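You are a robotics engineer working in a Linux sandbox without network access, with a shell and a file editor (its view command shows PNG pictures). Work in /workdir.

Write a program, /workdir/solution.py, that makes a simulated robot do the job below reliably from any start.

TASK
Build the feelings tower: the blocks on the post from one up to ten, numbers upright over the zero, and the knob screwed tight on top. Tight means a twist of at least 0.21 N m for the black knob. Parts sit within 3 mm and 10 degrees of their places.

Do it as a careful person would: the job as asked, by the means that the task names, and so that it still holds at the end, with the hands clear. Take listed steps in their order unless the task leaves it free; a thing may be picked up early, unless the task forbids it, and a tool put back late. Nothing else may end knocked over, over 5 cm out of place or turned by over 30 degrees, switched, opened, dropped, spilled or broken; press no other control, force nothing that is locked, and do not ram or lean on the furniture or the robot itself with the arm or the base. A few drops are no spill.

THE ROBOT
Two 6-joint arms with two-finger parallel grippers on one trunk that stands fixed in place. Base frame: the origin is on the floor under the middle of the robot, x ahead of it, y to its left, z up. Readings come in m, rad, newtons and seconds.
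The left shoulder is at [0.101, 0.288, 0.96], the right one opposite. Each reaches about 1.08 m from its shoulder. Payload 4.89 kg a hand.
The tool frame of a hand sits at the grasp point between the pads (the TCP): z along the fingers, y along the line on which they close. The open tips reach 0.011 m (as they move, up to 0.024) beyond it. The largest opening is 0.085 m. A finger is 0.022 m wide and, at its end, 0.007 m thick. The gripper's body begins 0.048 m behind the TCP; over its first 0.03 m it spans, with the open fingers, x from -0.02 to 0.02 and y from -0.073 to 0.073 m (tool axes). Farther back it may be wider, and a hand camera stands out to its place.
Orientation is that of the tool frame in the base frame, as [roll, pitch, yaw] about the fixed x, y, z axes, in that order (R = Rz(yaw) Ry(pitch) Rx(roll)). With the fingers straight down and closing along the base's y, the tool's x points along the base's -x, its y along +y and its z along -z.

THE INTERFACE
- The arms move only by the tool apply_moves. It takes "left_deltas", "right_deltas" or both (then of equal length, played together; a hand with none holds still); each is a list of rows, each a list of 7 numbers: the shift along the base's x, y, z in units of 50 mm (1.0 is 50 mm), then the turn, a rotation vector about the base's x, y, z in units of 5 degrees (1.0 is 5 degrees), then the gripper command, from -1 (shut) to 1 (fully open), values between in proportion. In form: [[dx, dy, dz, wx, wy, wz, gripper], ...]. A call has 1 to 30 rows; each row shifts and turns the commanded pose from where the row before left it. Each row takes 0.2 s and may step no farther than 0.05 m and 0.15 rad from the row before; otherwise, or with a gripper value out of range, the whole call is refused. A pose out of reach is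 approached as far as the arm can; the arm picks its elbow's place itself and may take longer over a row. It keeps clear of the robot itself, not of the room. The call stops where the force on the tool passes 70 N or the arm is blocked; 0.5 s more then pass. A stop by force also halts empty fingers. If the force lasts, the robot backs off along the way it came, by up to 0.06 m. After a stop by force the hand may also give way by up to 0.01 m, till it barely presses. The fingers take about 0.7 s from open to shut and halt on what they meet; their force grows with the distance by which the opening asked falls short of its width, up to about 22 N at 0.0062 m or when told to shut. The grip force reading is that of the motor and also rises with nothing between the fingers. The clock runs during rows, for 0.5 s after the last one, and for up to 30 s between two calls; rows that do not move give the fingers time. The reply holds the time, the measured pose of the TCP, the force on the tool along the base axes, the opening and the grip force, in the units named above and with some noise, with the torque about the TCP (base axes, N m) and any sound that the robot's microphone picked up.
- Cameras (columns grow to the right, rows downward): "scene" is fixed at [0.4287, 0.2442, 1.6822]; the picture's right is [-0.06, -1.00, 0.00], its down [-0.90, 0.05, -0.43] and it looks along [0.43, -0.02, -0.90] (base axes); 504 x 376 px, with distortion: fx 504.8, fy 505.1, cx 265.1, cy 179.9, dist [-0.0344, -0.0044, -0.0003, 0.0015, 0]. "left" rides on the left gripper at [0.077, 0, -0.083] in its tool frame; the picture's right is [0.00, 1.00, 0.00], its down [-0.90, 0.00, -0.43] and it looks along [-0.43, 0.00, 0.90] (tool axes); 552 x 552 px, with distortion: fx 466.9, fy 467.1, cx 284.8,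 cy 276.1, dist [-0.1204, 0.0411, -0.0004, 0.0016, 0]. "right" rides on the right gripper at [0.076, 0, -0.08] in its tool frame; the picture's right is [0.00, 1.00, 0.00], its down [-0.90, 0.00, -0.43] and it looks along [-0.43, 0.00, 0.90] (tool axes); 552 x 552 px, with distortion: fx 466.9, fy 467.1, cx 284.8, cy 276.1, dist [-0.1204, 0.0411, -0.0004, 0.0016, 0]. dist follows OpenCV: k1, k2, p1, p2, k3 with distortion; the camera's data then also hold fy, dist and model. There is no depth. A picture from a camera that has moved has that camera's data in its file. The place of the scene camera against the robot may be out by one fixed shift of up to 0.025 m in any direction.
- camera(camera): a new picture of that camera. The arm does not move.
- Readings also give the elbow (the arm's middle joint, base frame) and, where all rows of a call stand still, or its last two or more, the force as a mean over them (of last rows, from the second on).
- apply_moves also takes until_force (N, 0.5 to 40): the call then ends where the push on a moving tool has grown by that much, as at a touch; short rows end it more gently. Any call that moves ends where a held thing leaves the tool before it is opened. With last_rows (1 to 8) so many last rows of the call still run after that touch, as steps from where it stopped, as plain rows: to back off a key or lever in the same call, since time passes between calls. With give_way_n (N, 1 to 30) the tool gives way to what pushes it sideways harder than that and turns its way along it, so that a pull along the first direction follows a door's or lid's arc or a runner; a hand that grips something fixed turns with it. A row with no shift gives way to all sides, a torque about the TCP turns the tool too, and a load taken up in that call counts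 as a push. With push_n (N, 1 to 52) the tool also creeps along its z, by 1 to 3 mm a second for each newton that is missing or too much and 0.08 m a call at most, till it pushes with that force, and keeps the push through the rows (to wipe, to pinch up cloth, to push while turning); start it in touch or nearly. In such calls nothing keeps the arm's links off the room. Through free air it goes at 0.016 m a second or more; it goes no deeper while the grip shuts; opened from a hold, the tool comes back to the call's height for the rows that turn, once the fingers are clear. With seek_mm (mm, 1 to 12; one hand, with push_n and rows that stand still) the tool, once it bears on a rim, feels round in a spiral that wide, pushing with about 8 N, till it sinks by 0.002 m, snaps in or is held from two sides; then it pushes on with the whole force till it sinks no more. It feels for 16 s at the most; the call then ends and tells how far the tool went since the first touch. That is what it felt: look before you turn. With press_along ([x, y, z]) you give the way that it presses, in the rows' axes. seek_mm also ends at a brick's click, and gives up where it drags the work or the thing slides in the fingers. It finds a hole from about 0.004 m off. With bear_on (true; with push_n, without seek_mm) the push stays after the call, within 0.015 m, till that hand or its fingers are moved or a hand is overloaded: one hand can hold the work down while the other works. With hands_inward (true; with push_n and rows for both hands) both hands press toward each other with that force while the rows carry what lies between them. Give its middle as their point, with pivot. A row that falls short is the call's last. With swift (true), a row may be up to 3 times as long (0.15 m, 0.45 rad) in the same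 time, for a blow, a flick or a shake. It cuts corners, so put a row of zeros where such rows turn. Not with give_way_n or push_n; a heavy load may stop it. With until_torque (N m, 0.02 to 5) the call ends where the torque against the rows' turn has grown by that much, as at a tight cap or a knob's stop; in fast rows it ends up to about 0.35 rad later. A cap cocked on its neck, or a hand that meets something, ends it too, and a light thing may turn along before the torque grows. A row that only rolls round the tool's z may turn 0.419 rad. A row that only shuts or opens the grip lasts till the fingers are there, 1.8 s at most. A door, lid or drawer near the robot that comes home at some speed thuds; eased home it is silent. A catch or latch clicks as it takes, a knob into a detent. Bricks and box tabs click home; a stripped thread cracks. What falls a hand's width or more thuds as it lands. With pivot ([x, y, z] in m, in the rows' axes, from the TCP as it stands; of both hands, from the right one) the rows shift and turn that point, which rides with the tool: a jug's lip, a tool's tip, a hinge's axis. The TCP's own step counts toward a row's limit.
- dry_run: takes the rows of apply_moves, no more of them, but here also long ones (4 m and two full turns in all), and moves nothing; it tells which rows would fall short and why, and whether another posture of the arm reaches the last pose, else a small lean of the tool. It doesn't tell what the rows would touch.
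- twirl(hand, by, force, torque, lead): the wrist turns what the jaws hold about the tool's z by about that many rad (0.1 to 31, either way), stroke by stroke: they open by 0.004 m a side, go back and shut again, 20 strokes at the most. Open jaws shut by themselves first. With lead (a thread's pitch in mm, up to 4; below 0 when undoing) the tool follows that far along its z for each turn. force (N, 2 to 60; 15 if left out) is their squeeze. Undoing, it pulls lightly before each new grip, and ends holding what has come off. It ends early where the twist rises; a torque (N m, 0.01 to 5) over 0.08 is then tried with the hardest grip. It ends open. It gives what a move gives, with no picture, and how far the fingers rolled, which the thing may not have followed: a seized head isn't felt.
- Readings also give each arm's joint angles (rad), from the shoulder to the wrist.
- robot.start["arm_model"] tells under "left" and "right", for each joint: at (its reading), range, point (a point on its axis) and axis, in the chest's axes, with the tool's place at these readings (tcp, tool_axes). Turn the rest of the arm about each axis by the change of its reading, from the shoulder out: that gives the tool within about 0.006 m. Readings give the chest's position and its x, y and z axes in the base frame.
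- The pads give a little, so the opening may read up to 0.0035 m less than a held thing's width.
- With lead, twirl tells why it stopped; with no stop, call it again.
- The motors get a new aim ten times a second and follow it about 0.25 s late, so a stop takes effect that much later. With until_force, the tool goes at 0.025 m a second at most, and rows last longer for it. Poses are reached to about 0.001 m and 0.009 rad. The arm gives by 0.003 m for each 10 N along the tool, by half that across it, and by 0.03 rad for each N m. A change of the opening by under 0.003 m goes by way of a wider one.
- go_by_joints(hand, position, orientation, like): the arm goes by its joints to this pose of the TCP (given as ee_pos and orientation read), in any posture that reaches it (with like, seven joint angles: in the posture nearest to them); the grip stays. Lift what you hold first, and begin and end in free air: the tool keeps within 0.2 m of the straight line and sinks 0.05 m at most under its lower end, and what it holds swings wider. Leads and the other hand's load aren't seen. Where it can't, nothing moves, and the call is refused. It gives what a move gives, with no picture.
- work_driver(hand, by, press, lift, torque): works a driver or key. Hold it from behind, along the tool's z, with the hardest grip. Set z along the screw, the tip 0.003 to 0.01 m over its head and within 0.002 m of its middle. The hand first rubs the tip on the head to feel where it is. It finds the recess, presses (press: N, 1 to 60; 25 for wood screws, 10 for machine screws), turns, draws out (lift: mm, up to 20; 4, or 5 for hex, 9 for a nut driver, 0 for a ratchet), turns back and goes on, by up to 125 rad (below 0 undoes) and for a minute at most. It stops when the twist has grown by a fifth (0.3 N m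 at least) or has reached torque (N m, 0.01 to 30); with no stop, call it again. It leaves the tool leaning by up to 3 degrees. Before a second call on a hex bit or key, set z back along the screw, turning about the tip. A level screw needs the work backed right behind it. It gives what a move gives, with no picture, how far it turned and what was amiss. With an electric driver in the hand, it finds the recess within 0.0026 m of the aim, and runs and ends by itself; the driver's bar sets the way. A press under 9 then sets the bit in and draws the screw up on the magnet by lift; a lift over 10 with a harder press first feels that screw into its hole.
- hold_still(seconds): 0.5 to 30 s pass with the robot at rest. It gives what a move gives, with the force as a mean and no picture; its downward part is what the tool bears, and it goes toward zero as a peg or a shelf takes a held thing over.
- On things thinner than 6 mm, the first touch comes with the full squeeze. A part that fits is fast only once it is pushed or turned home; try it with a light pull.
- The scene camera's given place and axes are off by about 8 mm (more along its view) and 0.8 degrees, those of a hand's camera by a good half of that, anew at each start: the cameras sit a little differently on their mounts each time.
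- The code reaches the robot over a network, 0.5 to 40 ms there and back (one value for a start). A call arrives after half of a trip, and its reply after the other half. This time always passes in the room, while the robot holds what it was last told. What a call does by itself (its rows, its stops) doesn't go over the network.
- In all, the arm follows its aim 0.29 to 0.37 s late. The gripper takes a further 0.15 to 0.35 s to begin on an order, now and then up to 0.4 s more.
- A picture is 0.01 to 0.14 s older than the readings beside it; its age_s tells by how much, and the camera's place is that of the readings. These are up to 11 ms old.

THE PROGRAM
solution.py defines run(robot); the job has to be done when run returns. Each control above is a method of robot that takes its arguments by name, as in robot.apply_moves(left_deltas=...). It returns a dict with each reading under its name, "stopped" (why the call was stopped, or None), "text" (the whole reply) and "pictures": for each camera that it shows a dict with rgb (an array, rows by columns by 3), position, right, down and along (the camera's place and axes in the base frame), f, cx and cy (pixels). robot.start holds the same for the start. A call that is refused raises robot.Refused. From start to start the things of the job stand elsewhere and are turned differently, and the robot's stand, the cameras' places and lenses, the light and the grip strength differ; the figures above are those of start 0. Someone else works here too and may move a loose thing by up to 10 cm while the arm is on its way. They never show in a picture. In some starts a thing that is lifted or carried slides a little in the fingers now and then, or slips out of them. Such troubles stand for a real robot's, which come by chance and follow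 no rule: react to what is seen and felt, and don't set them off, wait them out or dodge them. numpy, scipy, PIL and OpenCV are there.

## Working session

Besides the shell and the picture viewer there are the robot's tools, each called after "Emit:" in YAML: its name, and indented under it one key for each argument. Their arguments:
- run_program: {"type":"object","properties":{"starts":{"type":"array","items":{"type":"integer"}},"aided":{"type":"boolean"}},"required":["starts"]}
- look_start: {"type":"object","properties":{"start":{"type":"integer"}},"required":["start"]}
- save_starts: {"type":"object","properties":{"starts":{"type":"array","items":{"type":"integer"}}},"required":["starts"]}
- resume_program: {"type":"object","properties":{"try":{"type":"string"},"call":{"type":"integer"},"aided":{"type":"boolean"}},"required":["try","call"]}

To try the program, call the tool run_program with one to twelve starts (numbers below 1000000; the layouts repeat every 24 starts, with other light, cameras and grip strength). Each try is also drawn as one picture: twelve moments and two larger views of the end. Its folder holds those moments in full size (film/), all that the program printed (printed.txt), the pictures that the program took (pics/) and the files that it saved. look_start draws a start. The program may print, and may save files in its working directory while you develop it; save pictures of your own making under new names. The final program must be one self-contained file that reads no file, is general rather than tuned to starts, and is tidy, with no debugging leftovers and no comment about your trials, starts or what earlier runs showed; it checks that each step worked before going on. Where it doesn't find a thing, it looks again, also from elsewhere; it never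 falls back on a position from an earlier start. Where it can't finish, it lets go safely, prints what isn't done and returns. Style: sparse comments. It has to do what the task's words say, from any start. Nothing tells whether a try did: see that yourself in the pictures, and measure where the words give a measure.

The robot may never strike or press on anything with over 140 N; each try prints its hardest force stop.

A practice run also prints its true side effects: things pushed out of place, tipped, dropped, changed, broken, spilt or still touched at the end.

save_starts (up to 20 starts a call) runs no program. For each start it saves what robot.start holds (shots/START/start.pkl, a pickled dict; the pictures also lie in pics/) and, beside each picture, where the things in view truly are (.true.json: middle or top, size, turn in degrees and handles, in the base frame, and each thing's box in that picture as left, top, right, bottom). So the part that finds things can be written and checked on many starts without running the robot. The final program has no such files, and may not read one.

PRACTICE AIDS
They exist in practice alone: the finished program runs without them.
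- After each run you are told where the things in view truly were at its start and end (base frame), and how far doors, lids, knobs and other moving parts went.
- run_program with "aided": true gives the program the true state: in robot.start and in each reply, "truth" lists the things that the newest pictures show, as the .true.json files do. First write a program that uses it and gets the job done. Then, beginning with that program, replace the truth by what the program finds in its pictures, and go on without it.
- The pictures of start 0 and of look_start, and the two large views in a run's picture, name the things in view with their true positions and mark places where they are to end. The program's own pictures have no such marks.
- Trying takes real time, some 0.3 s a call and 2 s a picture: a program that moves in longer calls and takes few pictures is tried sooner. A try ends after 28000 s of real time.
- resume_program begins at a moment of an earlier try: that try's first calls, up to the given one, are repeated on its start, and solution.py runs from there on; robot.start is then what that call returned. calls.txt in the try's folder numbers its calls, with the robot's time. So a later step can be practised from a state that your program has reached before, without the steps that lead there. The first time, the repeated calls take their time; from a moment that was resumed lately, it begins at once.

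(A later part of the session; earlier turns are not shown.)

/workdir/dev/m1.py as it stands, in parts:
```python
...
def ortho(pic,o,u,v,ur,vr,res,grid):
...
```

View /workdir/v/a.png

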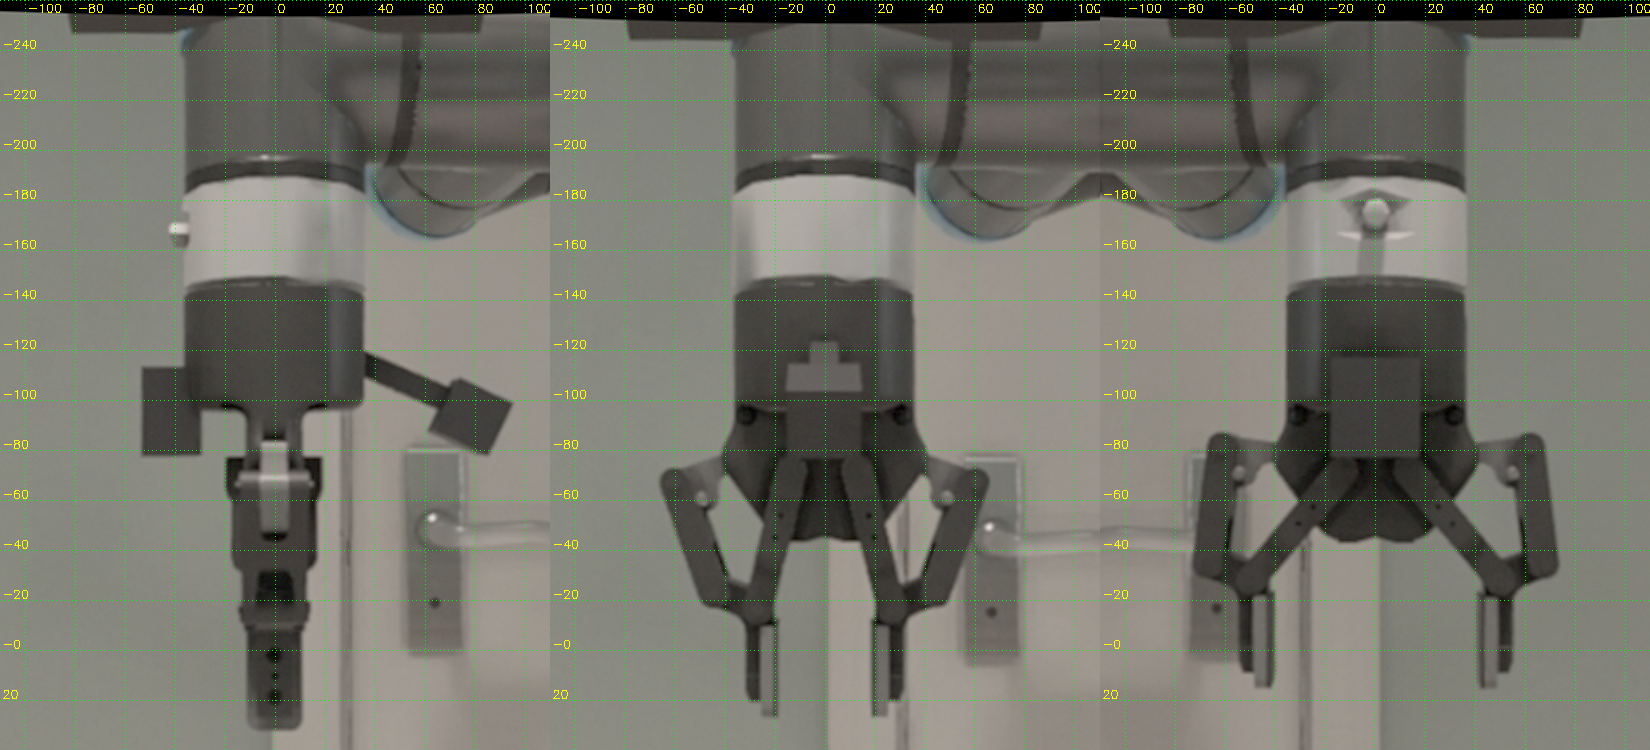

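View /workdir/v/b.png

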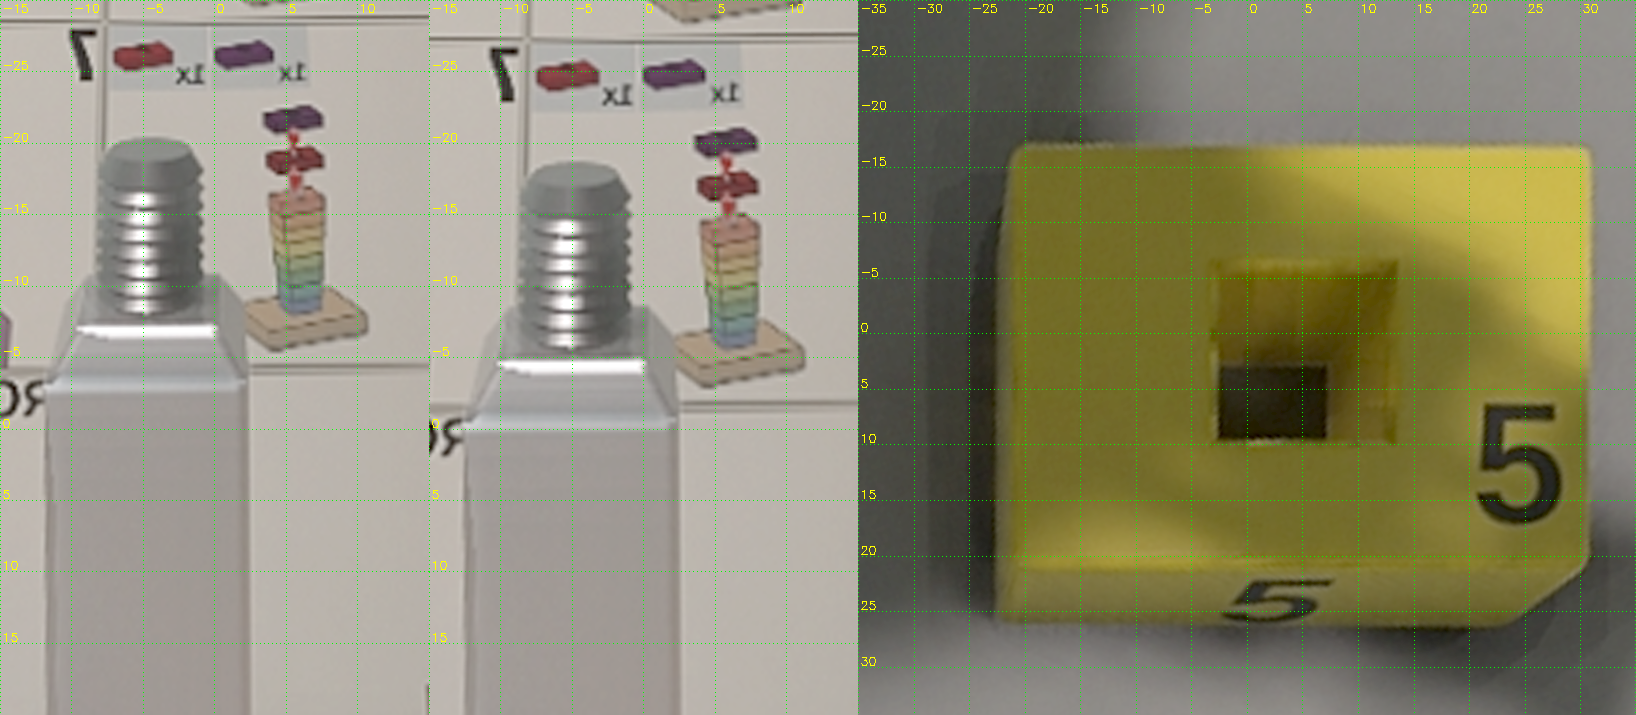

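```bash
cd /workdir; cat > dev/m2.py <<'EOF'
import json,pickle,numpy as np,cv2,sys
sys.path.insert(0,'dev')
from m1 import ortho
out=[]
for s in range(24):
    T={}
    for c in ['scene','left','right']:
        for t in json.load(open(f'shots/{s}/pics/000_{c}.true.json'))['things']: T[t['name']]=t
    job=[t for n,t in T.items() if 'block' in n or 'knob' in n]
    bp=T.get('blue plug',{}).get('centre'); rp=T.get('red plug',{}).get('centre')
    off=rp[1]+0.102 if rp else np.nan
    ys=[t['centre'][1] for t in job]; xs=[t['centre'][0] for t in job]
    print(s,rp,T.get('red plug',{}).get('yaw'),T.get('door lever',{}).get('pivot'),'off %.3f  y-off %.3f %.3f x %.3f %.3f'%(off,min(ys)-off,max(ys)-off,min(xs),max(xs)),[n for n in T if not any(w in n for w in('block','knob','plug','lever','stand'))])
    if s in (0,2,8,12,16,23):
        d=pickle.load(open(f'shots/{s}/start.pkl','rb'))
        out.append(ortho(d['pictures']['scene'],np.array([0,0 if np.isnan(off) else off,0.73]),np.array([0,-1.,0]),np.array([-1.,0,0]),(-0.7,0.25),(-1.4,-0.5),0.0018,0.1))
cv2.imwrite('v/a.png',np.vstack([np.hstack(out[:3]),np.hstack(out[3:])]))
EOF
python3 dev/m2.py
```

```text
0 [0.748, -0.102, 0.737] 0.0 None off 0.000  y-off -0.011 0.450 x 0.649 0.936 []
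1 None None [0.478, 0.646, 1.02] off nan  y-off nan nan x 0.669 0.913 []
2 [0.748, -0.102, 0.737] 0.0 [0.478, 0.596, 1.02] off 0.000  y-off -0.007 0.392 x 0.653 0.956 []
3 None None [0.478, 0.646, 1.02] off nan  y-off nan nan x 0.677 0.922 []
4 [0.748, -0.052, 0.737] 0.0 None off 0.050  y-off -0.070 0.448 x 0.658 0.941 []
5 None None [0.478, 0.646, 1.02] off nan  y-off nan nan x 0.637 0.971 []
6 [0.748, -0.102, 0.737] 0.0 None off 0.000  y-off 0.009 0.457 x 0.641 0.901 []
7 [0.748, -0.052, 0.737] 0.0 [0.478, 0.646, 1.02] off 0.050  y-off -0.006 0.469 x 0.673 0.928 []
8 [0.748, -0.052, 0.737] 0.0 None off 0.050  y-off -0.018 0.344 x 0.633 0.937 []
9 [0.748, -0.052, 0.737] 0.0 None off 0.050  y-off -0.016 0.442 x 0.648 0.934 []
10 [0.748, -0.102, 0.737] 0.0 None off 0.000  y-off -0.022 0.510 x 0.667 0.948 []
11 [0.748, -0.052, 0.737] 0.0 None off 0.050  y-off 0.004 0.496 x 0.645 0.961 []
12 None None [0.478, 0.596, 1.02] off nan  y-off nan nan x 0.637 0.922 []
13 [0.748, -0.002, 0.737] 0.0 None off 0.100  y-off -0.027 0.402 x 0.640 0.916 []
14 [0.748, -0.052, 0.737] 0.0 None off 0.050  y-off 0.014 0.437 x 0.653 0.922 []
15 [0.748, -0.052, 0.737] 0.0 None off 0.050  y-off -0.048 0.494 x 0.674 0.970 []
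16 None None [0.478, 0.746, 1.02] off nan  y-off nan nan x 0.636 0.931 ['door']
17 [0.748, -0.052, 0.737] 0.0 None off 0.050  y-off 0.010 0.342 x 0.621 0.938 []
18 [0.748, -0.052, 0.737] 1.0 None off 0.050  y-off -0.082 0.459 x 0.632 0.929 []
19 [0.748, -0.052, 0.737] 1.0 [0.478, 0.646, 1.02] off 0.050  y-off -0.025 0.452 x 0.640 0.952 []
20 [0.748, -0.102, 0.737] 0.0 None off 0.000  y-off 0.019 0.473 x 0.683 0.909 ['door']
21 [0.748, -0.052, 0.737] 0.0 None off 0.050  y-off -0.016 0.456 x 0.648 0.943 []
22 [0.748, -0.052, 0.737] 0.0 None off 0.050  y-off -0.005 0.474 x 0.659 0.960 []
23 None None [0.478, 0.746, 1.02] off nan  y-off nan nan x 0.618 0.903 []
```

View /workdir/v/a.png

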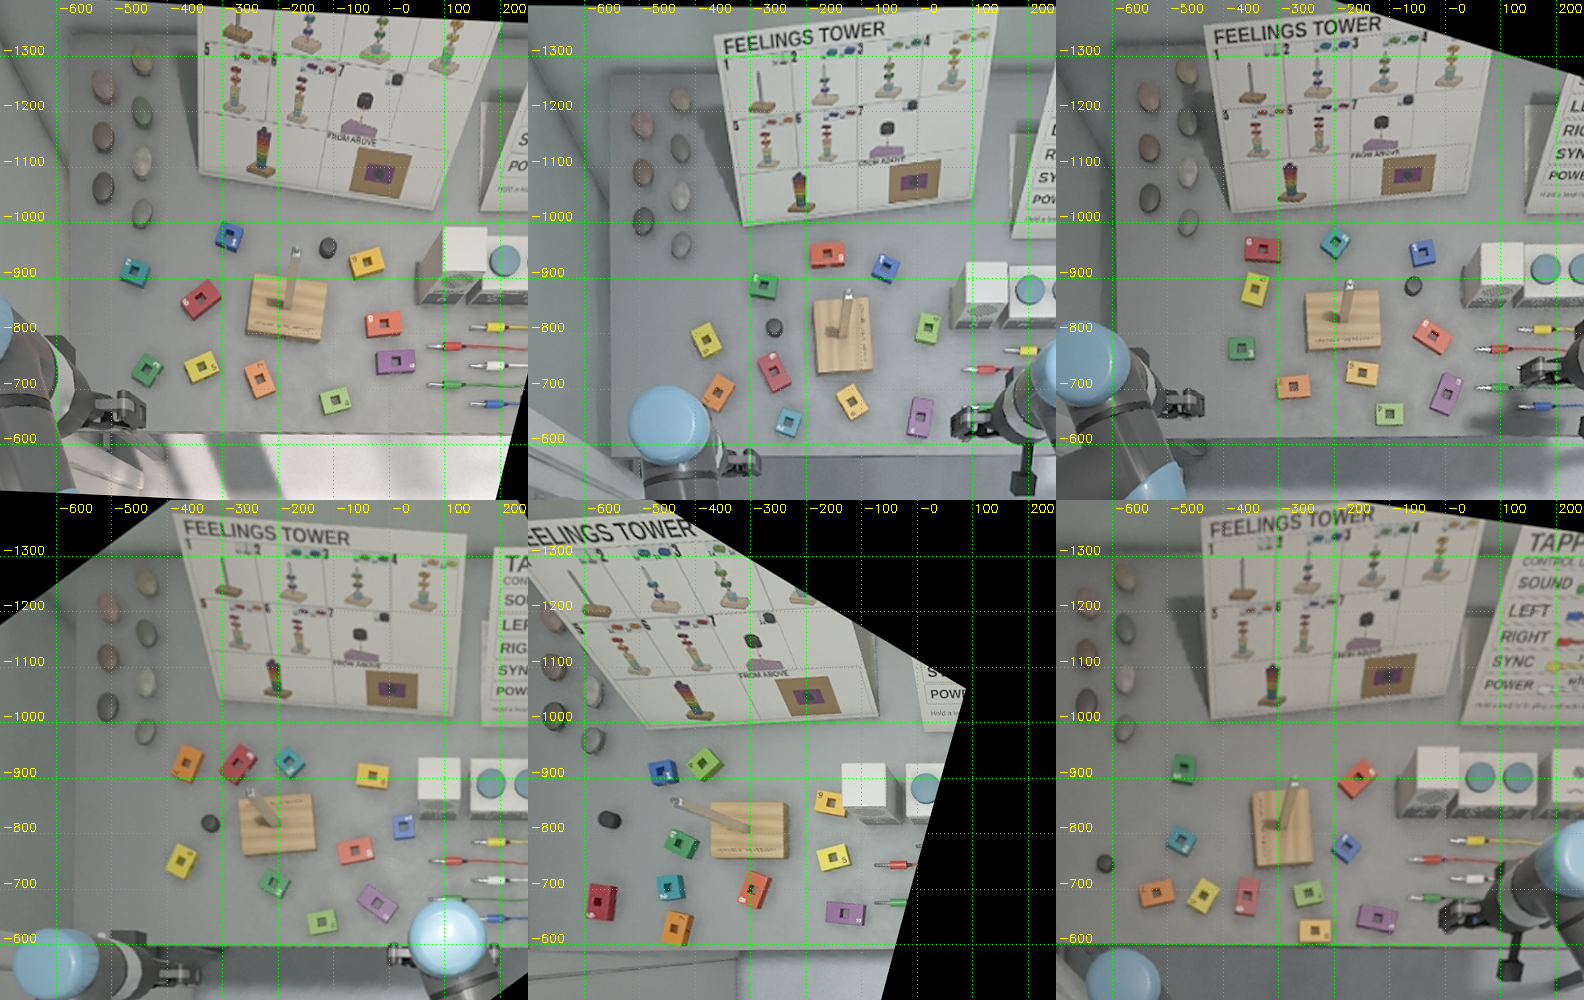

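```bash
cd /workdir; cat > dev/base.py <<'EOF'
import numpy as np, pickle, time
from scipy.spatial.transform import Rotation as Rot
def rz(a): return Rot.from_rotvec([0,0,a]).as_matrix()
def tool(az,tilt):
    return rz(np.radians(az))@Rot.from_rotvec([0,-np.radians(tilt),0]).as_matrix()@np.diag([-1.,1,-1])
def tip(w): return -0.0325+np.sqrt(0.0572**2-(w/2-0.0049)**2)
class B:
    def __init__(s,robot):
        s.r=robot; s.last=dict(robot.start); s.g={'left':1.,'right':1.}; s.log=[]
        s.cmd={h:s.pose(h) for h in s.g}
    def up(s,o):
        s.last.update(o); return o
    def pose(s,h):
        return np.array(s.last[h+'_ee_pos']),Rot.from_euler('xyz',s.last[h+'_orientation']).as_matrix()
    def move(s,h,p,R=None,g=None,step=0.03,rest=0,**kw):
        p0,R0=s.cmd[h]
        if R is None:R=R0
        if g is not None:s.g[h]=g
        p=np.array(p,float)
        d=p-p0; w=Rot.from_matrix(R@R0.T).as_rotvec()
        n=int(max(1,np.ceil(np.linalg.norm(d)/step),np.ceil(np.linalg.norm(w)/0.12)))
        rows=[list(d/n/0.05)+list(w/n/np.radians(5))+[s.g[h]]]*n+[[0]*6+[s.g[h]]]*rest
        s.cmd[h]=(p,R)
        for i in range(0,len(rows),30):
            o=s.up(s.r.apply_moves(**{h+'_deltas':rows[i:i+30]},**kw))
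            if o['stopped']: print('stopped',o['stopped']);s.cmd[h]=s.pose(h);break
        p1,R1=s.pose(h)
        print(h,'move',np.round(p,4),'err',np.round((p1-p)*1e3,1),'deg',np.round(np.degrees(Rot.from_matrix(R1@R.T).as_rotvec()),2),'F',o[h+'_force'],'w',o[h+'_grip_width'],'t',o['time_s'],s.extra(o))
        return o
    def extra(s,o):
        return {k:v for k,v in o.items() if not k.startswith(('left_','right_','chest','left joints','right joints')) and k not in('text','time_s','stopped','truth','pictures')}
    def grip(s,h,g):
        s.g[h]=g
        o=s.up(s.r.apply_moves(**{h+'_deltas':[[0]*6+[g]]}))
        print('grip',g,o[h+'_grip_width'],o[h+'_grasp_force'],o[h+'_force'],o['time_s'],s.extra(o))
        return o
    def pic(s,c,tag=''):
        o=s.up(s.r.camera(camera=c)); s.log.append((tag,c,o,dict(s.last,pictures=None))); return o
    def save(s,n='log.pkl'):
        pickle.dump(s.log,open(n,'wb'))
def G(w): return w/0.0425-1
EOF
cat > dev/e2.py <<'EOF'
def run(robot):
    b=B(robot); h='left'
    st=np.array([0.808,0.182]); sy=-97
    for k,(p,az,t) in enumerate([([0.72,0.38,1.05],0,0),([0.74,0.1,1.05],20,0),([0.78,0.05,1.05],-70,10),([0.72,0.15,1.05],-10,25),([0.78,0.36,1.05],70,20)]):
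        b.move(h,p,tool(az,t),rest=2); b.pic(h,f'cal{k}')
    def put(c,yaw,daz,w,level,tag):
        th=38; az=yaw+daz
        f=np.array([np.cos(np.radians(az)),np.sin(np.radians(az)),0])
        dz=tip(w)*np.cos(np.radians(th))+0.011*np.sin(np.radians(th))+0.002
        R=tool(az,th); p=np.array([c[0],c[1],0.73+dz])-0.011*f
        b.move(h,[p[0]-0.03*f[0],p[1]-0.03*f[1],1.02],R,g=G(w+0.018))
        b.move(h,p-0.07*f+[0,0,0.12],R,rest=2); b.pic(h,tag+'pre')
        b.move(h,p+[0,0,0.03],R,rest=2); b.pic(h,tag+'near')
        b.move(h,p,R,until_force=6)
        b.grip(h,-1); b.pic(h,tag+'grasped')
        b.move(h,p+[0,0,0.05],R,rest=2); b.pic(h,tag+'lifted')
        b.move(h,[p[0],p[1],0.96+dz],R)
        az=sy+daz;f=np.array([np.cos(np.radians(az)),np.sin(np.radians(az)),0]);R=tool(az,th)
        q=np.array([st[0],st[1],0.956+dz])-0.011*f
        b.move(h,q-0.09*f,R,rest=2); b.pic(h,tag+'back')
        b.move(h,q,R,rest=3); b.pic(h,tag+'hover')
        b.move(h,q-[0,0,0.04],R,until_force=4,step=0.004); b.pic(h,tag+'on')
        b.move(h,[q[0],q[1],0.745+0.018*level+dz],R,until_force=4,step=0.02)
        o=robot.hold_still(seconds=0.5);print(o['left_mean force'],o['left_ee_pos'],'bottom',o['left_ee_pos'][2]-dz)
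        b.pic(h,tag+'down'); b.pic('scene',tag+'down')
        b.grip(h,G(w+0.016))
        p,_=b.cmd[h]
        b.move(h,p-0.08*R[:,2],R); b.pic(h,tag+'left')
        b.move(h,[*(p-0.08*R[:,2])[:2],1.02],R)
    put([0.706,0.332],-66,90,0.052,0,'five')
    put([0.649,0.096],-75,90,0.049,1,'four')
    put([0.685,0.229],22,0,0.038,2,'seven')
    # knob
    kn=np.array([0.918,0.11]); R=tool(-10,0); dz=tip(0.03)+0.003
    b.move(h,[0.87,0.1,1.02],tool(-10,10),g=G(0.05))
    b.move(h,[0.91,0.1,0.84],R,rest=2); b.pic(h,'knobpre')
    b.move(h,[*kn,0.79],R,rest=2); b.pic(h,'knobnear')
    b.move(h,[*kn,0.73+dz],R,until_force=6)
    b.grip(h,-1); b.pic(h,'knobgrasp')
    b.move(h,[*kn,0.82],R); b.pic(h,'knoblift')
    b.move(h,[0.87,0.1,0.88],R)
    b.move(h,[0.87,0.1,0.96+dz],R)
    b.move(h,[*st,0.955+dz],R,rest=3); b.pic(h,'knobhover')
    b.move('right',[0.66,0.03,0.97],tool(45,62),rest=2); b.pic('right','knobhover')
    b.move(h,[*st,0.935+dz],R,until_force=3,step=0.002); b.pic('right','knobtouch')
    print('knob bottom',b.pose(h)[0][2]-dz)
    for i in range(3):
        o=b.up(robot.twirl(hand=h,by=14,force=15,torque=0.3,lead=1.25)); print(o['text'])
        b.pic('right','tw');b.pic(h,'tw')
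    b.cmd[h]=b.pose(h); b.g[h]=G(0.05)
    b.move(h,b.cmd[h][0]+[0,0,0.08]); b.pic(h,'end'); b.pic('right','end')
    b.save()
EOF
cat dev/base.py dev/e2.py > solution.py
```

```text
(no output)
```

Emit:
run_program:
  starts: [0]
  aided: true

```text
start 0: the program ran to its end; ended at 330 s after 115 calls; force stops 0; side effects: none; picture: runs/005_start0/film.png
truly, at the start (base frame, m): tower stand middle [0.808, 0.182, 0.839], turned -97.0 degrees; number one block middle [0.936, 0.284, 0.739], turned -110.0 degrees; number two block middle [0.872, 0.45, 0.739], turned 70.0 degrees; number three block middle [0.701, 0.428, 0.739], turned -34.0 degrees; number four block middle [0.649, 0.096, 0.739], turned -75.0 degrees; number five block middle [0.706, 0.332, 0.739], turned -66.0 degrees; number six block middle [0.891, 0.042, 0.739], turned 107.0 degrees; number seven block middle [0.685, 0.229, 0.739], turned 22.0 degrees; number eight block middle [0.784, 0.011, 0.739], turned 96.0 degrees; number nine block middle [0.825, 0.334, 0.739], turned 129.0 degrees; number ten block middle [0.718, -0.011, 0.739], turned -87.0 degrees; black knob middle [0.918, 0.11, 0.741], turned 51.0 degrees; blue plug middle [0.646, -0.178, 0.737], turned 0.0 degrees; green plug middle [0.68, -0.102, 0.737], turned 0.0 degrees; white plug middle [0.714, -0.178, 0.737], turned 0.0 degrees; red plug middle [0.748, -0.102, 0.737], turned 0.0 degrees
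truly, at the end (base frame, m): tower stand middle [0.812, 0.184, 0.839], turned 47.0 degrees; number one block middle [0.936, 0.284, 0.739], turned -110.0 degrees; number two block middle [0.872, 0.45, 0.739], turned 70.0 degrees; number three block middle [0.701, 0.428, 0.739], turned -34.0 degrees; number four block middle [0.812, 0.184, 0.785], turned 48.0 degrees; number five block middle [0.813, 0.184, 0.767], turned 47.0 degrees; number six block middle [0.891, 0.042, 0.739], turned 107.0 degrees; number seven block middle [0.812, 0.184, 0.803], turned 48.0 degrees; number eight block middle [0.784, 0.011, 0.739], turned 96.0 degrees; number nine block middle [0.825, 0.334, 0.739], turned 129.0 degrees; number ten block middle [0.718, -0.011, 0.739], turned -87.0 degrees; black knob middle [0.812, 0.184, 0.948], turned -162.0 degrees; red plug middle [0.748, -0.102, 0.737], turned 0.0 degrees; white plug middle [0.714, -0.178, 0.737], turned 0.0 degrees; yellow plug middle [0.782, -0.178, 0.737], turned 0.0 degrees; leaflet middle [1.112, 0.117, 0.863], turned -98.0 degrees
t_grip_width: 0.0442
left_grasp_force: 0.0
left_joint angles: [0.134, 0.74, 0.0, 0.986, 1.738, 1.581, -1.475]
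left_elbow: [0.3414, 0.3736, 1.2738]
right_ee_pos: [0.6606, 0.0308, 0.9693]
right_orientation: [-3.131, 1.08, -2.347]
right_force: [-0.8, -0.4, -0.1]
right_mean force: [-0.08, 0.12, 0.12]
right_moment: [-0.03, -0.02, 0.02]
right_grip_width: 0.0851
right_grasp_force: 0.1
right_joint angles: [0.339, 0.597, 0.0, 1.906, 3.54, 1.183, -0.225]
right_elbow: [0.2834, -0.3345, 1.3136]
chest position: [0.0002, 0.0001, 0.96]
chest axes: [[1.0, 0.0, 0.0], [0.0, 1.0, 0.0], [0.0, 0.0, 1.0]]
stops so far: 1
fingers rolled: 13.998
strokes: 6
time_s: 254.0
left_ee_pos: [0.8126, 0.184, 0.97]
left_orientation: [3.119, 0.007, -3.042]
left_force: [-0.3, -0.1, 0.8]
left_mean force: [0.02, -0.06, 0.24]
left_moment: [-0.03, -0.01, 0.0]
left_grip_width: 0.044
left_grasp_force: 0.1
left_joint angles: [0.14, 0.752, 0.0, 0.97, 1.723, 1.593, 0.239]
left_elbow: [0.3457, 0.3744, 1.2703]
right_ee_pos: [0.6606, 0.0308, 0.9693]
right_orientation: [-3.131, 1.08, -2.347]
right_force: [-0.9, -0.4, 0.1]
right_mean force: [-0.19, -0.05, -0.09]
right_moment: [0.02, 0.0, -0.04]
right_grip_width: 0.0851
right_grasp_force: 0.0
right_joint angles: [0.339, 0.597, 0.0, 1.906, 3.54, 1.183, -0.225]
right_elbow: [0.2834, -0.3345, 1.3136]
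chest position: [0.0002, 0.0001, 0.96]
chest axes: [[1.0, 0.0, 0.0], [0.0, 1.0, 0.0], [0.0, 0.0, 1.0]]
stops so far: 1
fingers rolled: 13.998
strokes: 6
time_s: 328.8
left_ee_pos: [0.8135, 0.1836, 0.9693]
left_orientation: [3.114, 0.003, -2.805]
left_force: [-0.8, -0.4, -0.1]
left_mean force: [-0.13, 0.01, -0.14]
left_moment: [0.0, 0.03, -0.02]
left_grip_width: 0.044
left_grasp_force: 0.0
left_joint angles: [0.141, 0.761, 0.0, 0.949, 1.702, 1.597, 0.478]
left_elbow: [0.3475, 0.3709, 1.2676]
right_ee_pos: [0.6606, 0.0308, 0.9693]
right_orientation: [-3.131, 1.08, -2.347]
right_force: [0.5, -0.3, 0.0]
right_mean force: [-0.09, -0.04, -0.19]
right_moment: [0.01, 0.0, -0.02]
right_grip_width: 0.0851
right_grasp_force: 0.1
right_joint angles: [0.339, 0.597, 0.0, 1.906, 3.54, 1.183, -0.225]
right_elbow: [0.2834, -0.3345, 1.3136]
chest position: [0.0002, 0.0001, 0.96]
chest axes: [[1.0, 0.0, 0.0], [0.0, 1.0, 0.0], [0.0, 0.0, 1.0]]
stops so far: 1
fingers rolled: 12.322
strokes: 9
stopped: the twist at the wrist rose to the torque asked for
left move [0.8135 0.1836 1.0493] err [-0.2  0.2  0.8] deg [-0.03 -0.25 -0.12] F [-0.7, 0.3, -0.4] w 0.05 t 330.1 {'stops so far': 1}
```

```bash
cd /workdir; d=$(ls -d runs/*_start0 | tail -1); echo $d; grep -v "^right_\|^chest\|elbow" $d/printed.txt | cut -c1-330
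```

```text
runs/005_start0
left move [0.72 0.38 1.05] err [-1.  -0.5  0.4] deg [-0.02 -0.    0.02] F [0.6, 0.4, -0.1] w 0.0853 t 2.5 {}
left move [0.74 0.1  1.05] err [-1.5 -0.4  0.3] deg [ 0.09 -0.15 -0.03] F [0.0, 0.1, 0.3] w 0.0853 t 5.6 {}
left move [0.78 0.05 1.05] err [ 0.3 -0.1 -0.3] deg [-0.07 -0.05  0.01] F [-0.6, 0.0, 0.1] w 0.0853 t 9.5 {}
left move [0.72 0.15 1.05] err [-0.2 -1.2 -0.3] deg [ 0.15 -0.24  0.08] F [-0.6, 0.5, -0.5] w 0.0853 t 12.4 {}
left move [0.78 0.36 1.05] err [ 0.1  0.5 -0.7] deg [ 0.13 -0.14 -0.21] F [0.5, -0.6, 0.0] w 0.0853 t 15.9 {}
left move [0.6685 0.3153 1.02  ] err [ 0.2 -0.4  0.5] deg [ 0.11 -0.19 -0.05] F [-0.2, -0.7, 0.6] w 0.0704 t 18.1 {}
left move [0.632  0.2991 0.8751] err [-0.9  0.4  2.4] deg [ 0.06 -0.09 -0.  ] F [0.2, 0.6, 0.3] w 0.0704 t 20.4 {}
left move [0.696  0.3275 0.7851] err [-0.2 -0.5 -1.4] deg [ 0.06 -0.09 -0.  ] F [-0.2, 0.4, 0.3] w 0.0704 t 22.3 {}
left move [0.696  0.3275 0.7551] err [ 0.6  0.2 -1.4] deg [ 0.06 -0.09 -0.  ] F [-0.3, -0.7, -0.3] w 0.0704 t 24.2 {}
grip -1 0.0522 21.5 [0.7, -0.1, 0.6] 26.0 {}
left move [0.696  0.3275 0.8051] err [-0.5  0.2 -0.8] deg [0.02 0.02 0.  ] F [-0.1, 0.0, -0.2] w 0.0522 t 27.5 {}
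left move [0.696  0.3275 0.9851] err [-0.5  0.1 -0.6] deg [0.02 0.02 0.  ] F [0.0, -0.6, -1.1] w 0.0522 t 29.4 {}
left move [0.7078 0.1943 0.9811] err [-0.1 -0.  -1.8] deg [-0.22 -0.08  0.16] F [0.6, 0.0, -0.3] w 0.0522 t 31.5 {}
left move [0.7971 0.1833 0.9811] err [-0.1 -1.1 -1.6] deg [-0.22 -0.08  0.16] F [0.1, -0.2, -0.3] w 0.0522 t 33.4 {}
left move [0.7971 0.1833 0.9411] err [ 0.4 -0.2  0.3] deg [-0.13 -0.09  0.23] F [0.9, -0.6, 0.7] w 0.0522 t 36.2 {}
stopped stopped in row 9 (left hand): the force on the tool changed by as much as was asked; the commanded pose now lies on the row's line, as far along as the tool got
left move [0.7971 0.1833 0.7701] err [ 0.6 -0.1 14.8] deg [-0.12 -0.38  0.15] F [0.6, 0.4, 0.4] w 0.0522 t 43.6 {'stopped in row 9 (left hand)': "the force on the tool changed by as much as was asked; the commanded pose now lies on the row's line, as far along as the tool got"}
[0.04, 0.21, 0.08] [0.7977, 0.1832, 0.7849] bottom 0.7598426457818759
grip 0.6000000000000001 0.0681 0.1 [0.3, -0.2, 0.7] 45.9 {}
left move [0.7488 0.1892 0.8479] err [-0.4 -0.5 -0.1] deg [-0.21  0.33 -0.39] F [-0.2, 0.3, 0.4] w 0.0681 t 47.1 {}
left move [0.7488 0.1892 1.02  ] err [-0.4 -0.6 -2.3] deg [-0.11  0.43 -0.32] F [0.2, -0.9, 0.3] w 0.0681 t 49.0 {}
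left move [0.6094 0.0854 1.02  ] err [ 0.9  1.4 -0.3] deg [-0.15  0.27 -0.24] F [0.1, 0.3, -0.2] w 0.0681 t 51.1 {}
left move [0.5708 0.075  0.8755] err [0.5 1.8 0.2] deg [-0.18  0.38 -0.24] F [-0.5, 0.6, 0.2] w 0.0681 t 53.1 {}
left move [0.6384 0.0932 0.7855] err [-0.1  0.2 -0.3] deg [-0.18  0.38 -0.24] F [0.3, -0.2, 0.5] w 0.0681 t 55.0 {}
left move [0.6384 0.0932 0.7555] err [-0.3  0.1 -0.3] deg [-0.18  0.38 -0.24] F [0.4, 0.0, 0.6] w 0.0681 t 56.9 {}
grip -1 0.0488 21.9 [-0.6, 0.4, -0.5] 59.0 {}
left move [0.6384 0.0932 0.8055] err [-1.4  0.3 -0.4] deg [-0.26  0.36 -0.31] F [0.1, 0.6, -0.5] w 0.0488 t 60.5 {}
left move [0.6384 0.0932 0.9855] err [-1.1 -1.3 -0.2] deg [-0.18  0.38 -0.24] F [0.7, -0.8, -0.4] w 0.0488 t 62.4 {}
left move [0.7078 0.1943 0.9815] err [-0.9 -0.6  0.9] deg [-0.3  -0.01 -0.26] F [-0.3, 0.2, -0.6] w 0.0488 t 64.4 {}
left move [0.7971 0.1833 0.9815] err [ 0.3 -1.3  1.3] deg [ 0.22  0.45 -0.3 ] F [0.2, 0.2, -0.1] w 0.0488 t 66.3 {}
left move [0.7971 0.1833 0.9415] err [ 0.3 -0.4  0.3] deg [ 0.31  0.44 -0.23] F [-0.2, 2.2, 1.1] w 0.0488 t 69.2 {}
stopped stopped in row 7 (left hand): the force on the tool changed by as much as was asked; the commanded pose now lies on the row's line, as far along as the tool got
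left move [0.7971 0.1833 0.7885] err [-0.1 -0.3 45.6] deg [ 0.24  0.56 -0.3 ] F [-0.4, 0.4, -0.2] w 0.0488 t 74.5 {'stopped in row 7 (left hand)': "the force on the tool changed by as much as was asked; the commanded pose now lies on the row's line, as far along as the tool got"}
[2.02, 1.62, -1.23] [0.7968, 0.1829, 0.8345] bottom 0.8089926306547482
grip 0.5294117647058822 0.0648 0.1 [0.0, 0.6, 0.1] 77.0 {}
left move [0.7481 0.189  0.8971] err [-0.6 -1.8 -0.4] deg [-0.1  -0.21 -0.02] F [-0.1, -0.3, -0.3] w 0.0648 t 78.3 {}
left move [0.7481 0.189  1.02  ] err [ 0.4  0.1 -0.2] deg [-0.08 -0.09 -0.08] F [-0.4, 0.4, 0.2] w 0.0648 t 80.0 {}
left move [0.647  0.2136 1.02  ] err [-0.8 -1.2  0.8] deg [-0.29 -0.66 -0.15] F [-0.2, -0.2, 0.2] w 0.0561 t 81.6 {}
left move [0.6099 0.1987 0.8768] err [-0.6  1.8  1.7] deg [-0.21 -0.51 -0.1 ] F [0.3, -0.4, -0.9] w 0.0561 t 83.7 {}
left move [0.6748 0.2249 0.7868] err [ 1.4  1.8 -0.3] deg [-0.17 -0.37 -0.03] F [-0.5, -0.2, -0.5] w 0.0561 t 85.6 {}
left move [0.6748 0.2249 0.7568] err [1.7 0.8 1.2] deg [-0.17 -0.37 -0.03] F [0.0, 0.0, 0.3] w 0.0561 t 87.5 {}
grip -1 0.0378 21.6 [-0.4, -0.5, 0.2] 89.5 {}
left move [0.6748 0.2249 0.8068] err [0.7 0.6 1.5] deg [-0.17 -0.37 -0.03] F [0.5, -0.6, 0.3] w 0.0378 t 91.0 {}
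left move [0.6748 0.2249 0.9868] err [ 0.2 -2.5 -1.5] deg [-0.19 -0.31 -0.03] F [0.9, 0.3, 0.0] w 0.0378 t 92.9 {}
stopped stopped in row 17 (left hand): the arm was blocked; the commanded pose is now the measured one
left move [0.8203 0.2822 0.9828] err [-28.9 -13.8   0.3] deg [-0.42  0.31 22.73] F [-0.3, -0.1, -0.1] w 0.0378 t 96.7 {'the left forearm leant on something, up to 47 N': '', 'stops so far': 1, 'stopped in row 17 (left hand)': 'the arm was blocked; the commanded pose is now the measured one'}
left move [0.8093 0.1929 0.9828] err [ 0.1 -0.2  0.5] deg [0.14 0.06 0.37] F [1.0, 0.2, 0.0] w 0.0378 t 98.9 {'the left forearm leant on something, up to 4 N': '', 'stops so far': 1}
stopped stopped in row 8 (left hand): the force on the tool changed by as much as was asked; the commanded pose now lies on the row's line, as far along as the tool got
left move [0.8093 0.1929 0.9428] err [ 0.4 -0.9 19. ] deg [-0.22  0.01  0.32] F [0.2, -1.7, -0.8] w 0.0378 t 101.2 {'stops so far': 1, 'stopped in row 8 (left hand)': "the force on the tool changed by as much as was asked; the commanded pose now lies on the row's line, as far along as the tool got"}
stopped stopped in row 8 (left hand): the force on the tool changed by as much as was asked; the commanded pose now lies on the row's line, as far along as the tool got
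left move [0.8093 0.1929 0.8078] err [-0.1 -0.7 27.3] deg [ 0.42  0.02 -0.26] F [-0.7, -2.8, -1.1] w 0.0378 t 107.2 {'stops so far': 1, 'stopped in row 8 (left hand)': "the force on the tool changed by as much as was asked; the commanded pose now lies on the row's line, as far along as the tool got"}
[-0.84, -3.48, -0.51] [0.8092, 0.1927, 0.8354] bottom 0.8085547627043698
grip 0.2705882352941176 0.0542 0.1 [0.5, -0.5, 0.6] 109.6 {'stops so far': 1}
left move [0.8152 0.2411 0.8981] err [1.  2.2 2.2] deg [-0.15 -0.37  0.21] F [-0.4, -0.7, 0.1] w 0.0542 t 110.8 {'stops so far': 1}
left move [0.8152 0.2411 1.02  ] err [0.6 1.1 1.3] deg [-0.14 -0.33  0.18] F [0.7, 0.3, -0.3] w 0.0542 t 112.5 {'stops so far': 1}
left move [0.87 0.1  1.02] err [1.4 1.9 2.4] deg [ 0.05 -0.21  0.13] F [0.0, -0.7, 0.4] w 0.0504 t 116.8 {'stops so far': 1}
left move [0.91 0.1  0.84] err [0.4 1.9 1.7] deg [-0.07 -0.28  0.17] F [-0.5, -0.8, -0.3] w 0.0504 t 120.2 {'stops so far': 1}
left move [0.918 0.11  0.79 ] err [0.7 1.6 1.6] deg [-0.07 -0.28  0.17] F [-0.1, -0.6, -0.2] w 0.0504 t 121.7 {'stops so far': 1}
left move [0.918  0.11   0.7568] err [0.5 1.4 1.1] deg [-0.07 -0.28  0.17] F [0.6, 0.0, -0.3] w 0.0504 t 123.7 {'stops so far': 1}
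grip -1 0.0295 22.0 [-1.2, 0.2, -0.3] 125.7 {'stops so far': 1}
left move [0.918 0.11  0.82 ] err [0.6 0.4 1.1] deg [-0.07 -0.28  0.17] F [1.4, 0.2, -0.2] w 0.0295 t 127.0 {'stops so far': 1}
left move [0.87 0.1  0.88] err [0.2 1.3 1.2] deg [-0.07 -0.28  0.17] F [0.0, 0.5, -0.5] w 0.0295 t 128.3 {'stops so far': 1}
left move [0.87   0.1    0.9868] err [-0.9  1.   1.8] deg [-0.06 -0.22  0.17] F [-0.6, -1.2, -0.5] w 0.0295 t 129.9 {'stops so far': 1}
left move [0.808  0.182  0.9818] err [-0.2  1.5  1.6] deg [-0.07 -0.28  0.11] F [-0.1, -0.6, -0.2] w 0.0295 t 131.9 {'stops so far': 1}
right move [0.66 0.03 0.97] err [ 0.8  1.  -0.8] deg [-0.28 -0.2  -0.05] F [0.2, -0.7, 0.0] w 0.0851 t 135.2 {'stops so far': 1}
stopped stopped in row 7 (left hand): the force on the tool changed by as much as was asked; the commanded pose now lies on the row's line, as far along as the tool got
left move [0.808  0.182  0.9618] err [ 0.4  1.  11.1] deg [ 0.05 -0.24  0.11] F [1.0, -0.9, 0.2] w 0.0295 t 137.1 {'stops so far': 1, 'stopped in row 7 (left hand)': "the force on the tool changed by as much as was asked; the commanded pose now lies on the row's line, as far along as the tool got"}
knob bottom 0.9460987566744747
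time_s: 190.8
left_ee_pos: [0.8117, 0.1852, 0.9725]
left_orientation: [3.13, -0.009, 1.533]
left_force: [-0.9, -0.2, 0.6]
left_mean force: [0.01, 0.11, -0.24]
left_moment: [-0.03, 0.01, -0.02]
left_grip_width: 0.0442
left_grasp_force: 0.0
left_joint angles: [0.134, 0.74, 0.0, 0.986, 1.738, 1.581, -1.475]
stops so far: 1
fingers rolled: 13.998
strokes: 6
time_s: 254.0
left_ee_pos: [0.8126, 0.184, 0.97]
left_orientation: [3.119, 0.007, -3.042]
left_force: [-0.3, -0.1, 0.8]
left_mean force: [0.02, -0.06, 0.24]
left_moment: [-0.03, -0.01, 0.0]
left_grip_width: 0.044
left_grasp_force: 0.1
left_joint angles: [0.14, 0.752, 0.0, 0.97, 1.723, 1.593, 0.239]
stops so far: 1
fingers rolled: 13.998
strokes: 6
time_s: 328.8
left_ee_pos: [0.8135, 0.1836, 0.9693]
left_orientation: [3.114, 0.003, -2.805]
left_force: [-0.8, -0.4, -0.1]
left_mean force: [-0.13, 0.01, -0.14]
left_moment: [0.0, 0.03, -0.02]
left_grip_width: 0.044
left_grasp_force: 0.0
left_joint angles: [0.141, 0.761, 0.0, 0.949, 1.702, 1.597, 0.478]
stops so far: 1
fingers rolled: 12.322
strokes: 9
stopped: the twist at the wrist rose to the torque asked for
left move [0.8135 0.1836 1.0493] err [-0.2  0.2  0.8] deg [-0.03 -0.25 -0.12] F [-0.7, 0.3, -0.4] w 0.05 t 330.1 {'stops so far': 1}
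```

```bash
cd /workdir; cat > dev/lg.py <<'EOF'
import pickle,sys,cv2,numpy as np
L=pickle.load(open(sys.argv[1],'rb')); want=sys.argv[4:]
ims=[]
for w in want:
    w,_,k=w.partition('#')
    m=[(t,c,o) for t,c,o,l in L if t+'/'+c==w or t==w][int(k or 0)]
    im=m[2]['pictures'][m[1]]['rgb'][...,::-1].copy()
    im=cv2.copyMakeBorder(im,0,552-im.shape[0],0,552-im.shape[1],cv2.BORDER_CONSTANT)
    cv2.putText(im,w,(5,20),0,0.7,(0,255,255),2);ims.append(im)
c=int(sys.argv[2]);sc=float(sys.argv[3])
while len(ims)%c: ims.append(np.zeros_like(ims[0]))
cv2.imwrite('v/a.png',cv2.resize(np.vstack([np.hstack(ims[i:i+c]) for i in range(0,len(ims),c)]),None,fx=sc,fy=sc,interpolation=cv2.INTER_AREA))
EOF
python3 dev/lg.py runs/005_start0/log.pkl 5 0.68 cal0 cal1 cal2 cal3 cal4 fivepre fivenear fivegrasped fiveback fivehover fiveon fivedown/left fiveleft sevenhover knobpre knobgrasp knobhover/left knobtouch 'tw/right#1' end/right
```

```text
(no output)
```

View /workdir/v/a.png

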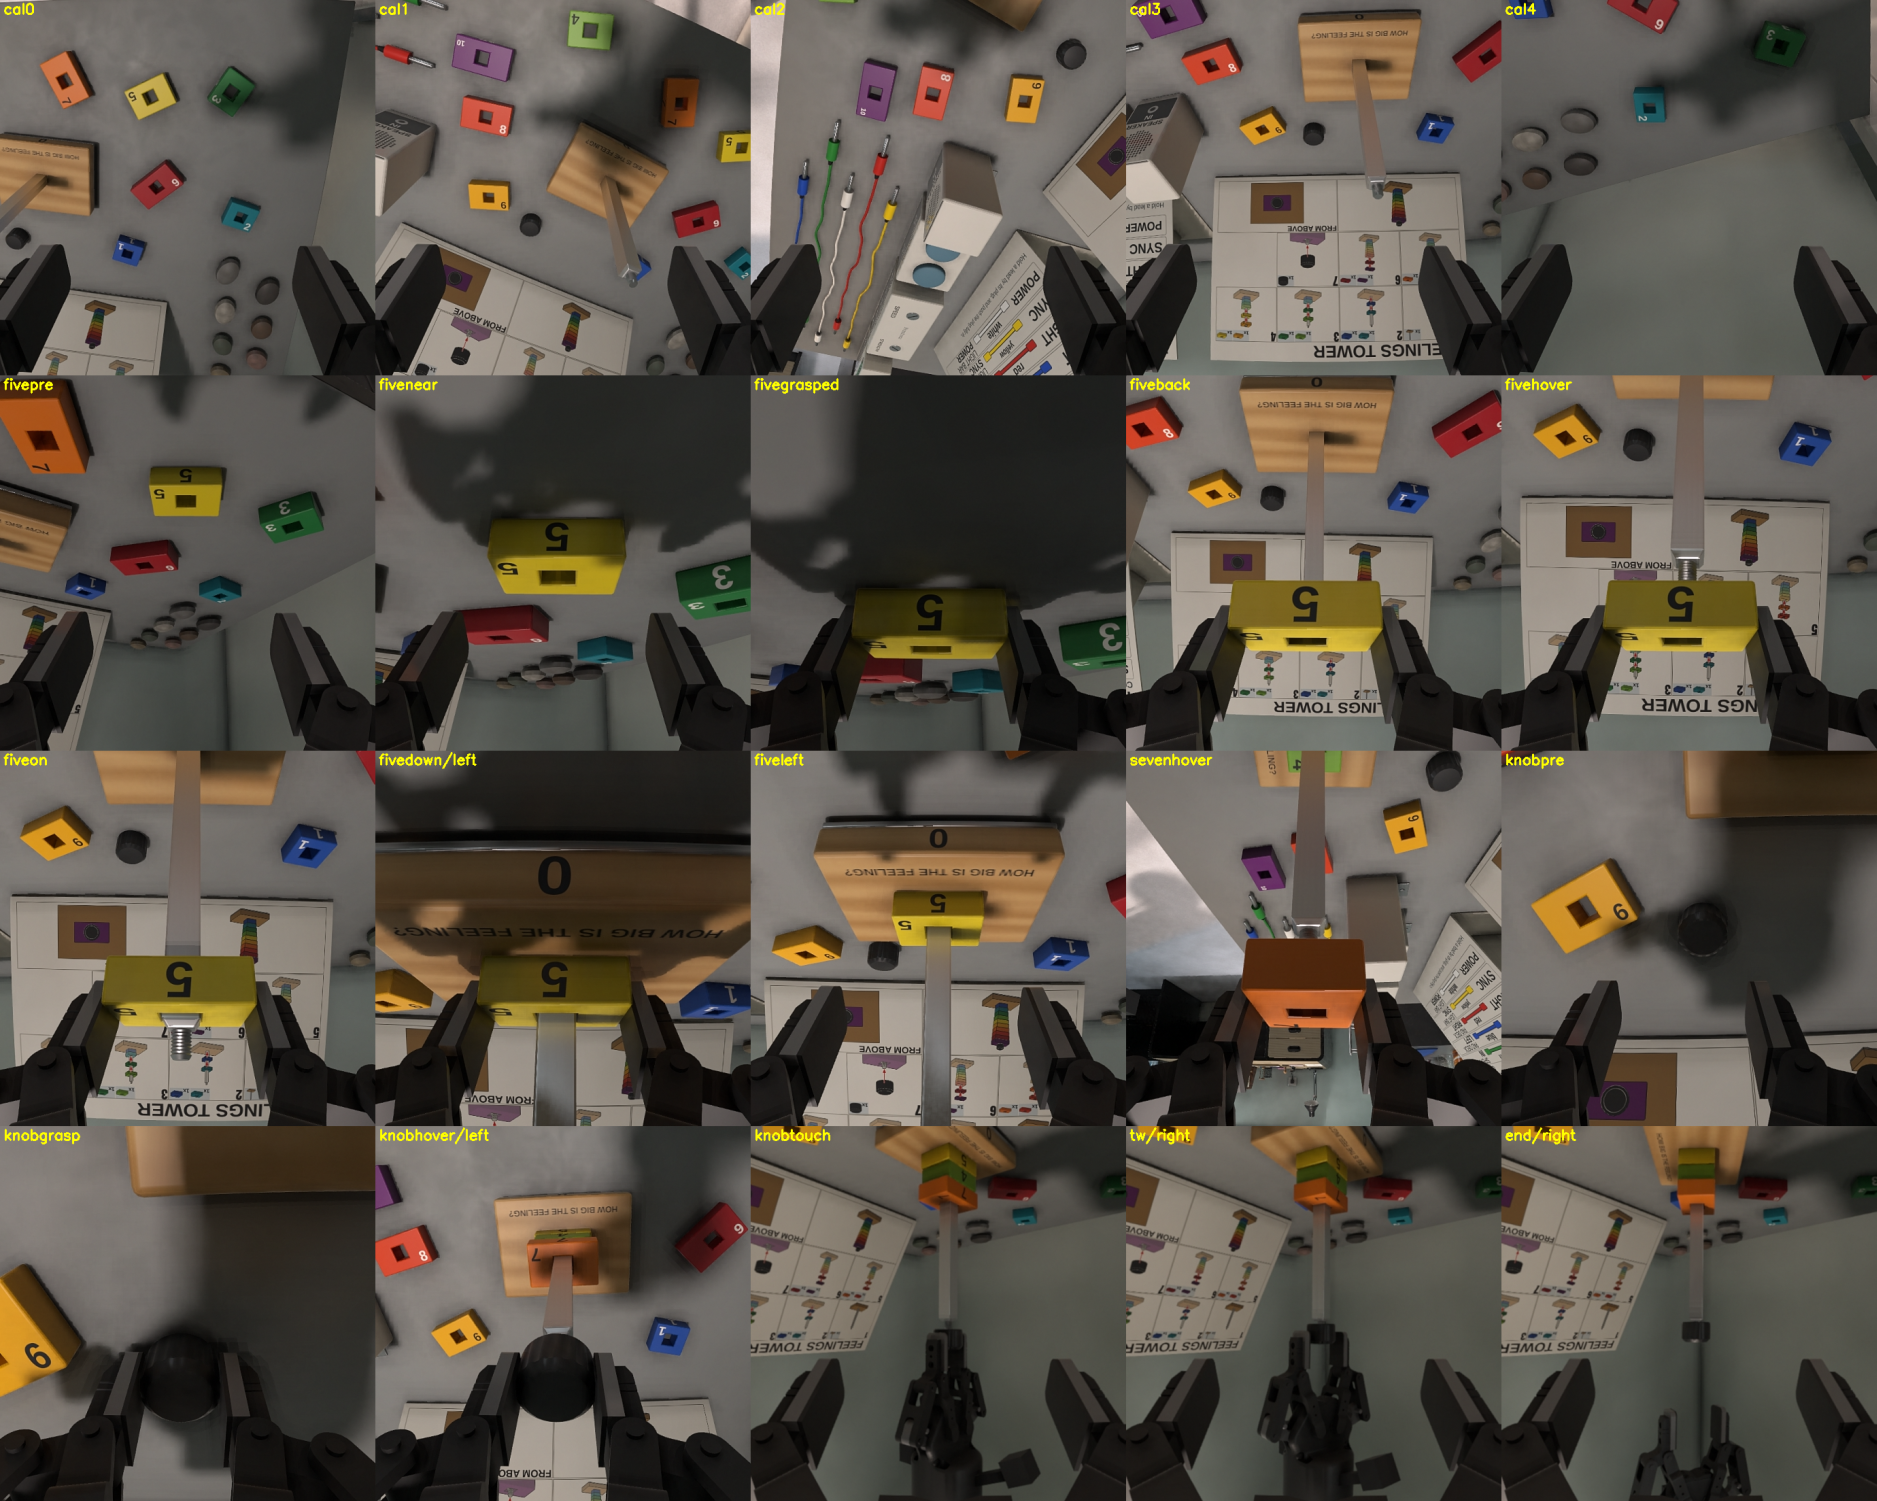

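```bash
cd /workdir; cat > dev/e3.py <<'EOF'
def run(robot):
    import io,contextlib
    with contextlib.redirect_stdout(io.StringIO()):
        b=B(robot); h='left'
        b.move('right',[0.48,-0.33,1.1],tool(0,0),step=0.045)
        b.pic('scene','scene')
        for k,(p,az,t) in enumerate([([0.70,0.35,1.08],0,0),([0.80,0.34,1.03],90,0),([0.80,0.05,1.03],90,0),([0.70,0.10,1.08],0,0),([0.68,0.2,1.0],0,25),([0.80,0.34,1.03],-90,-10)]):
            o=b.move(h,p,tool(az,t),rest=2,step=0.045); b.pic(h,f'cal{k}')
        b.save()
    print(b.extra(o))
EOF
cat dev/base.py dev/e3.py > solution.py
```

```text
(no output)
```

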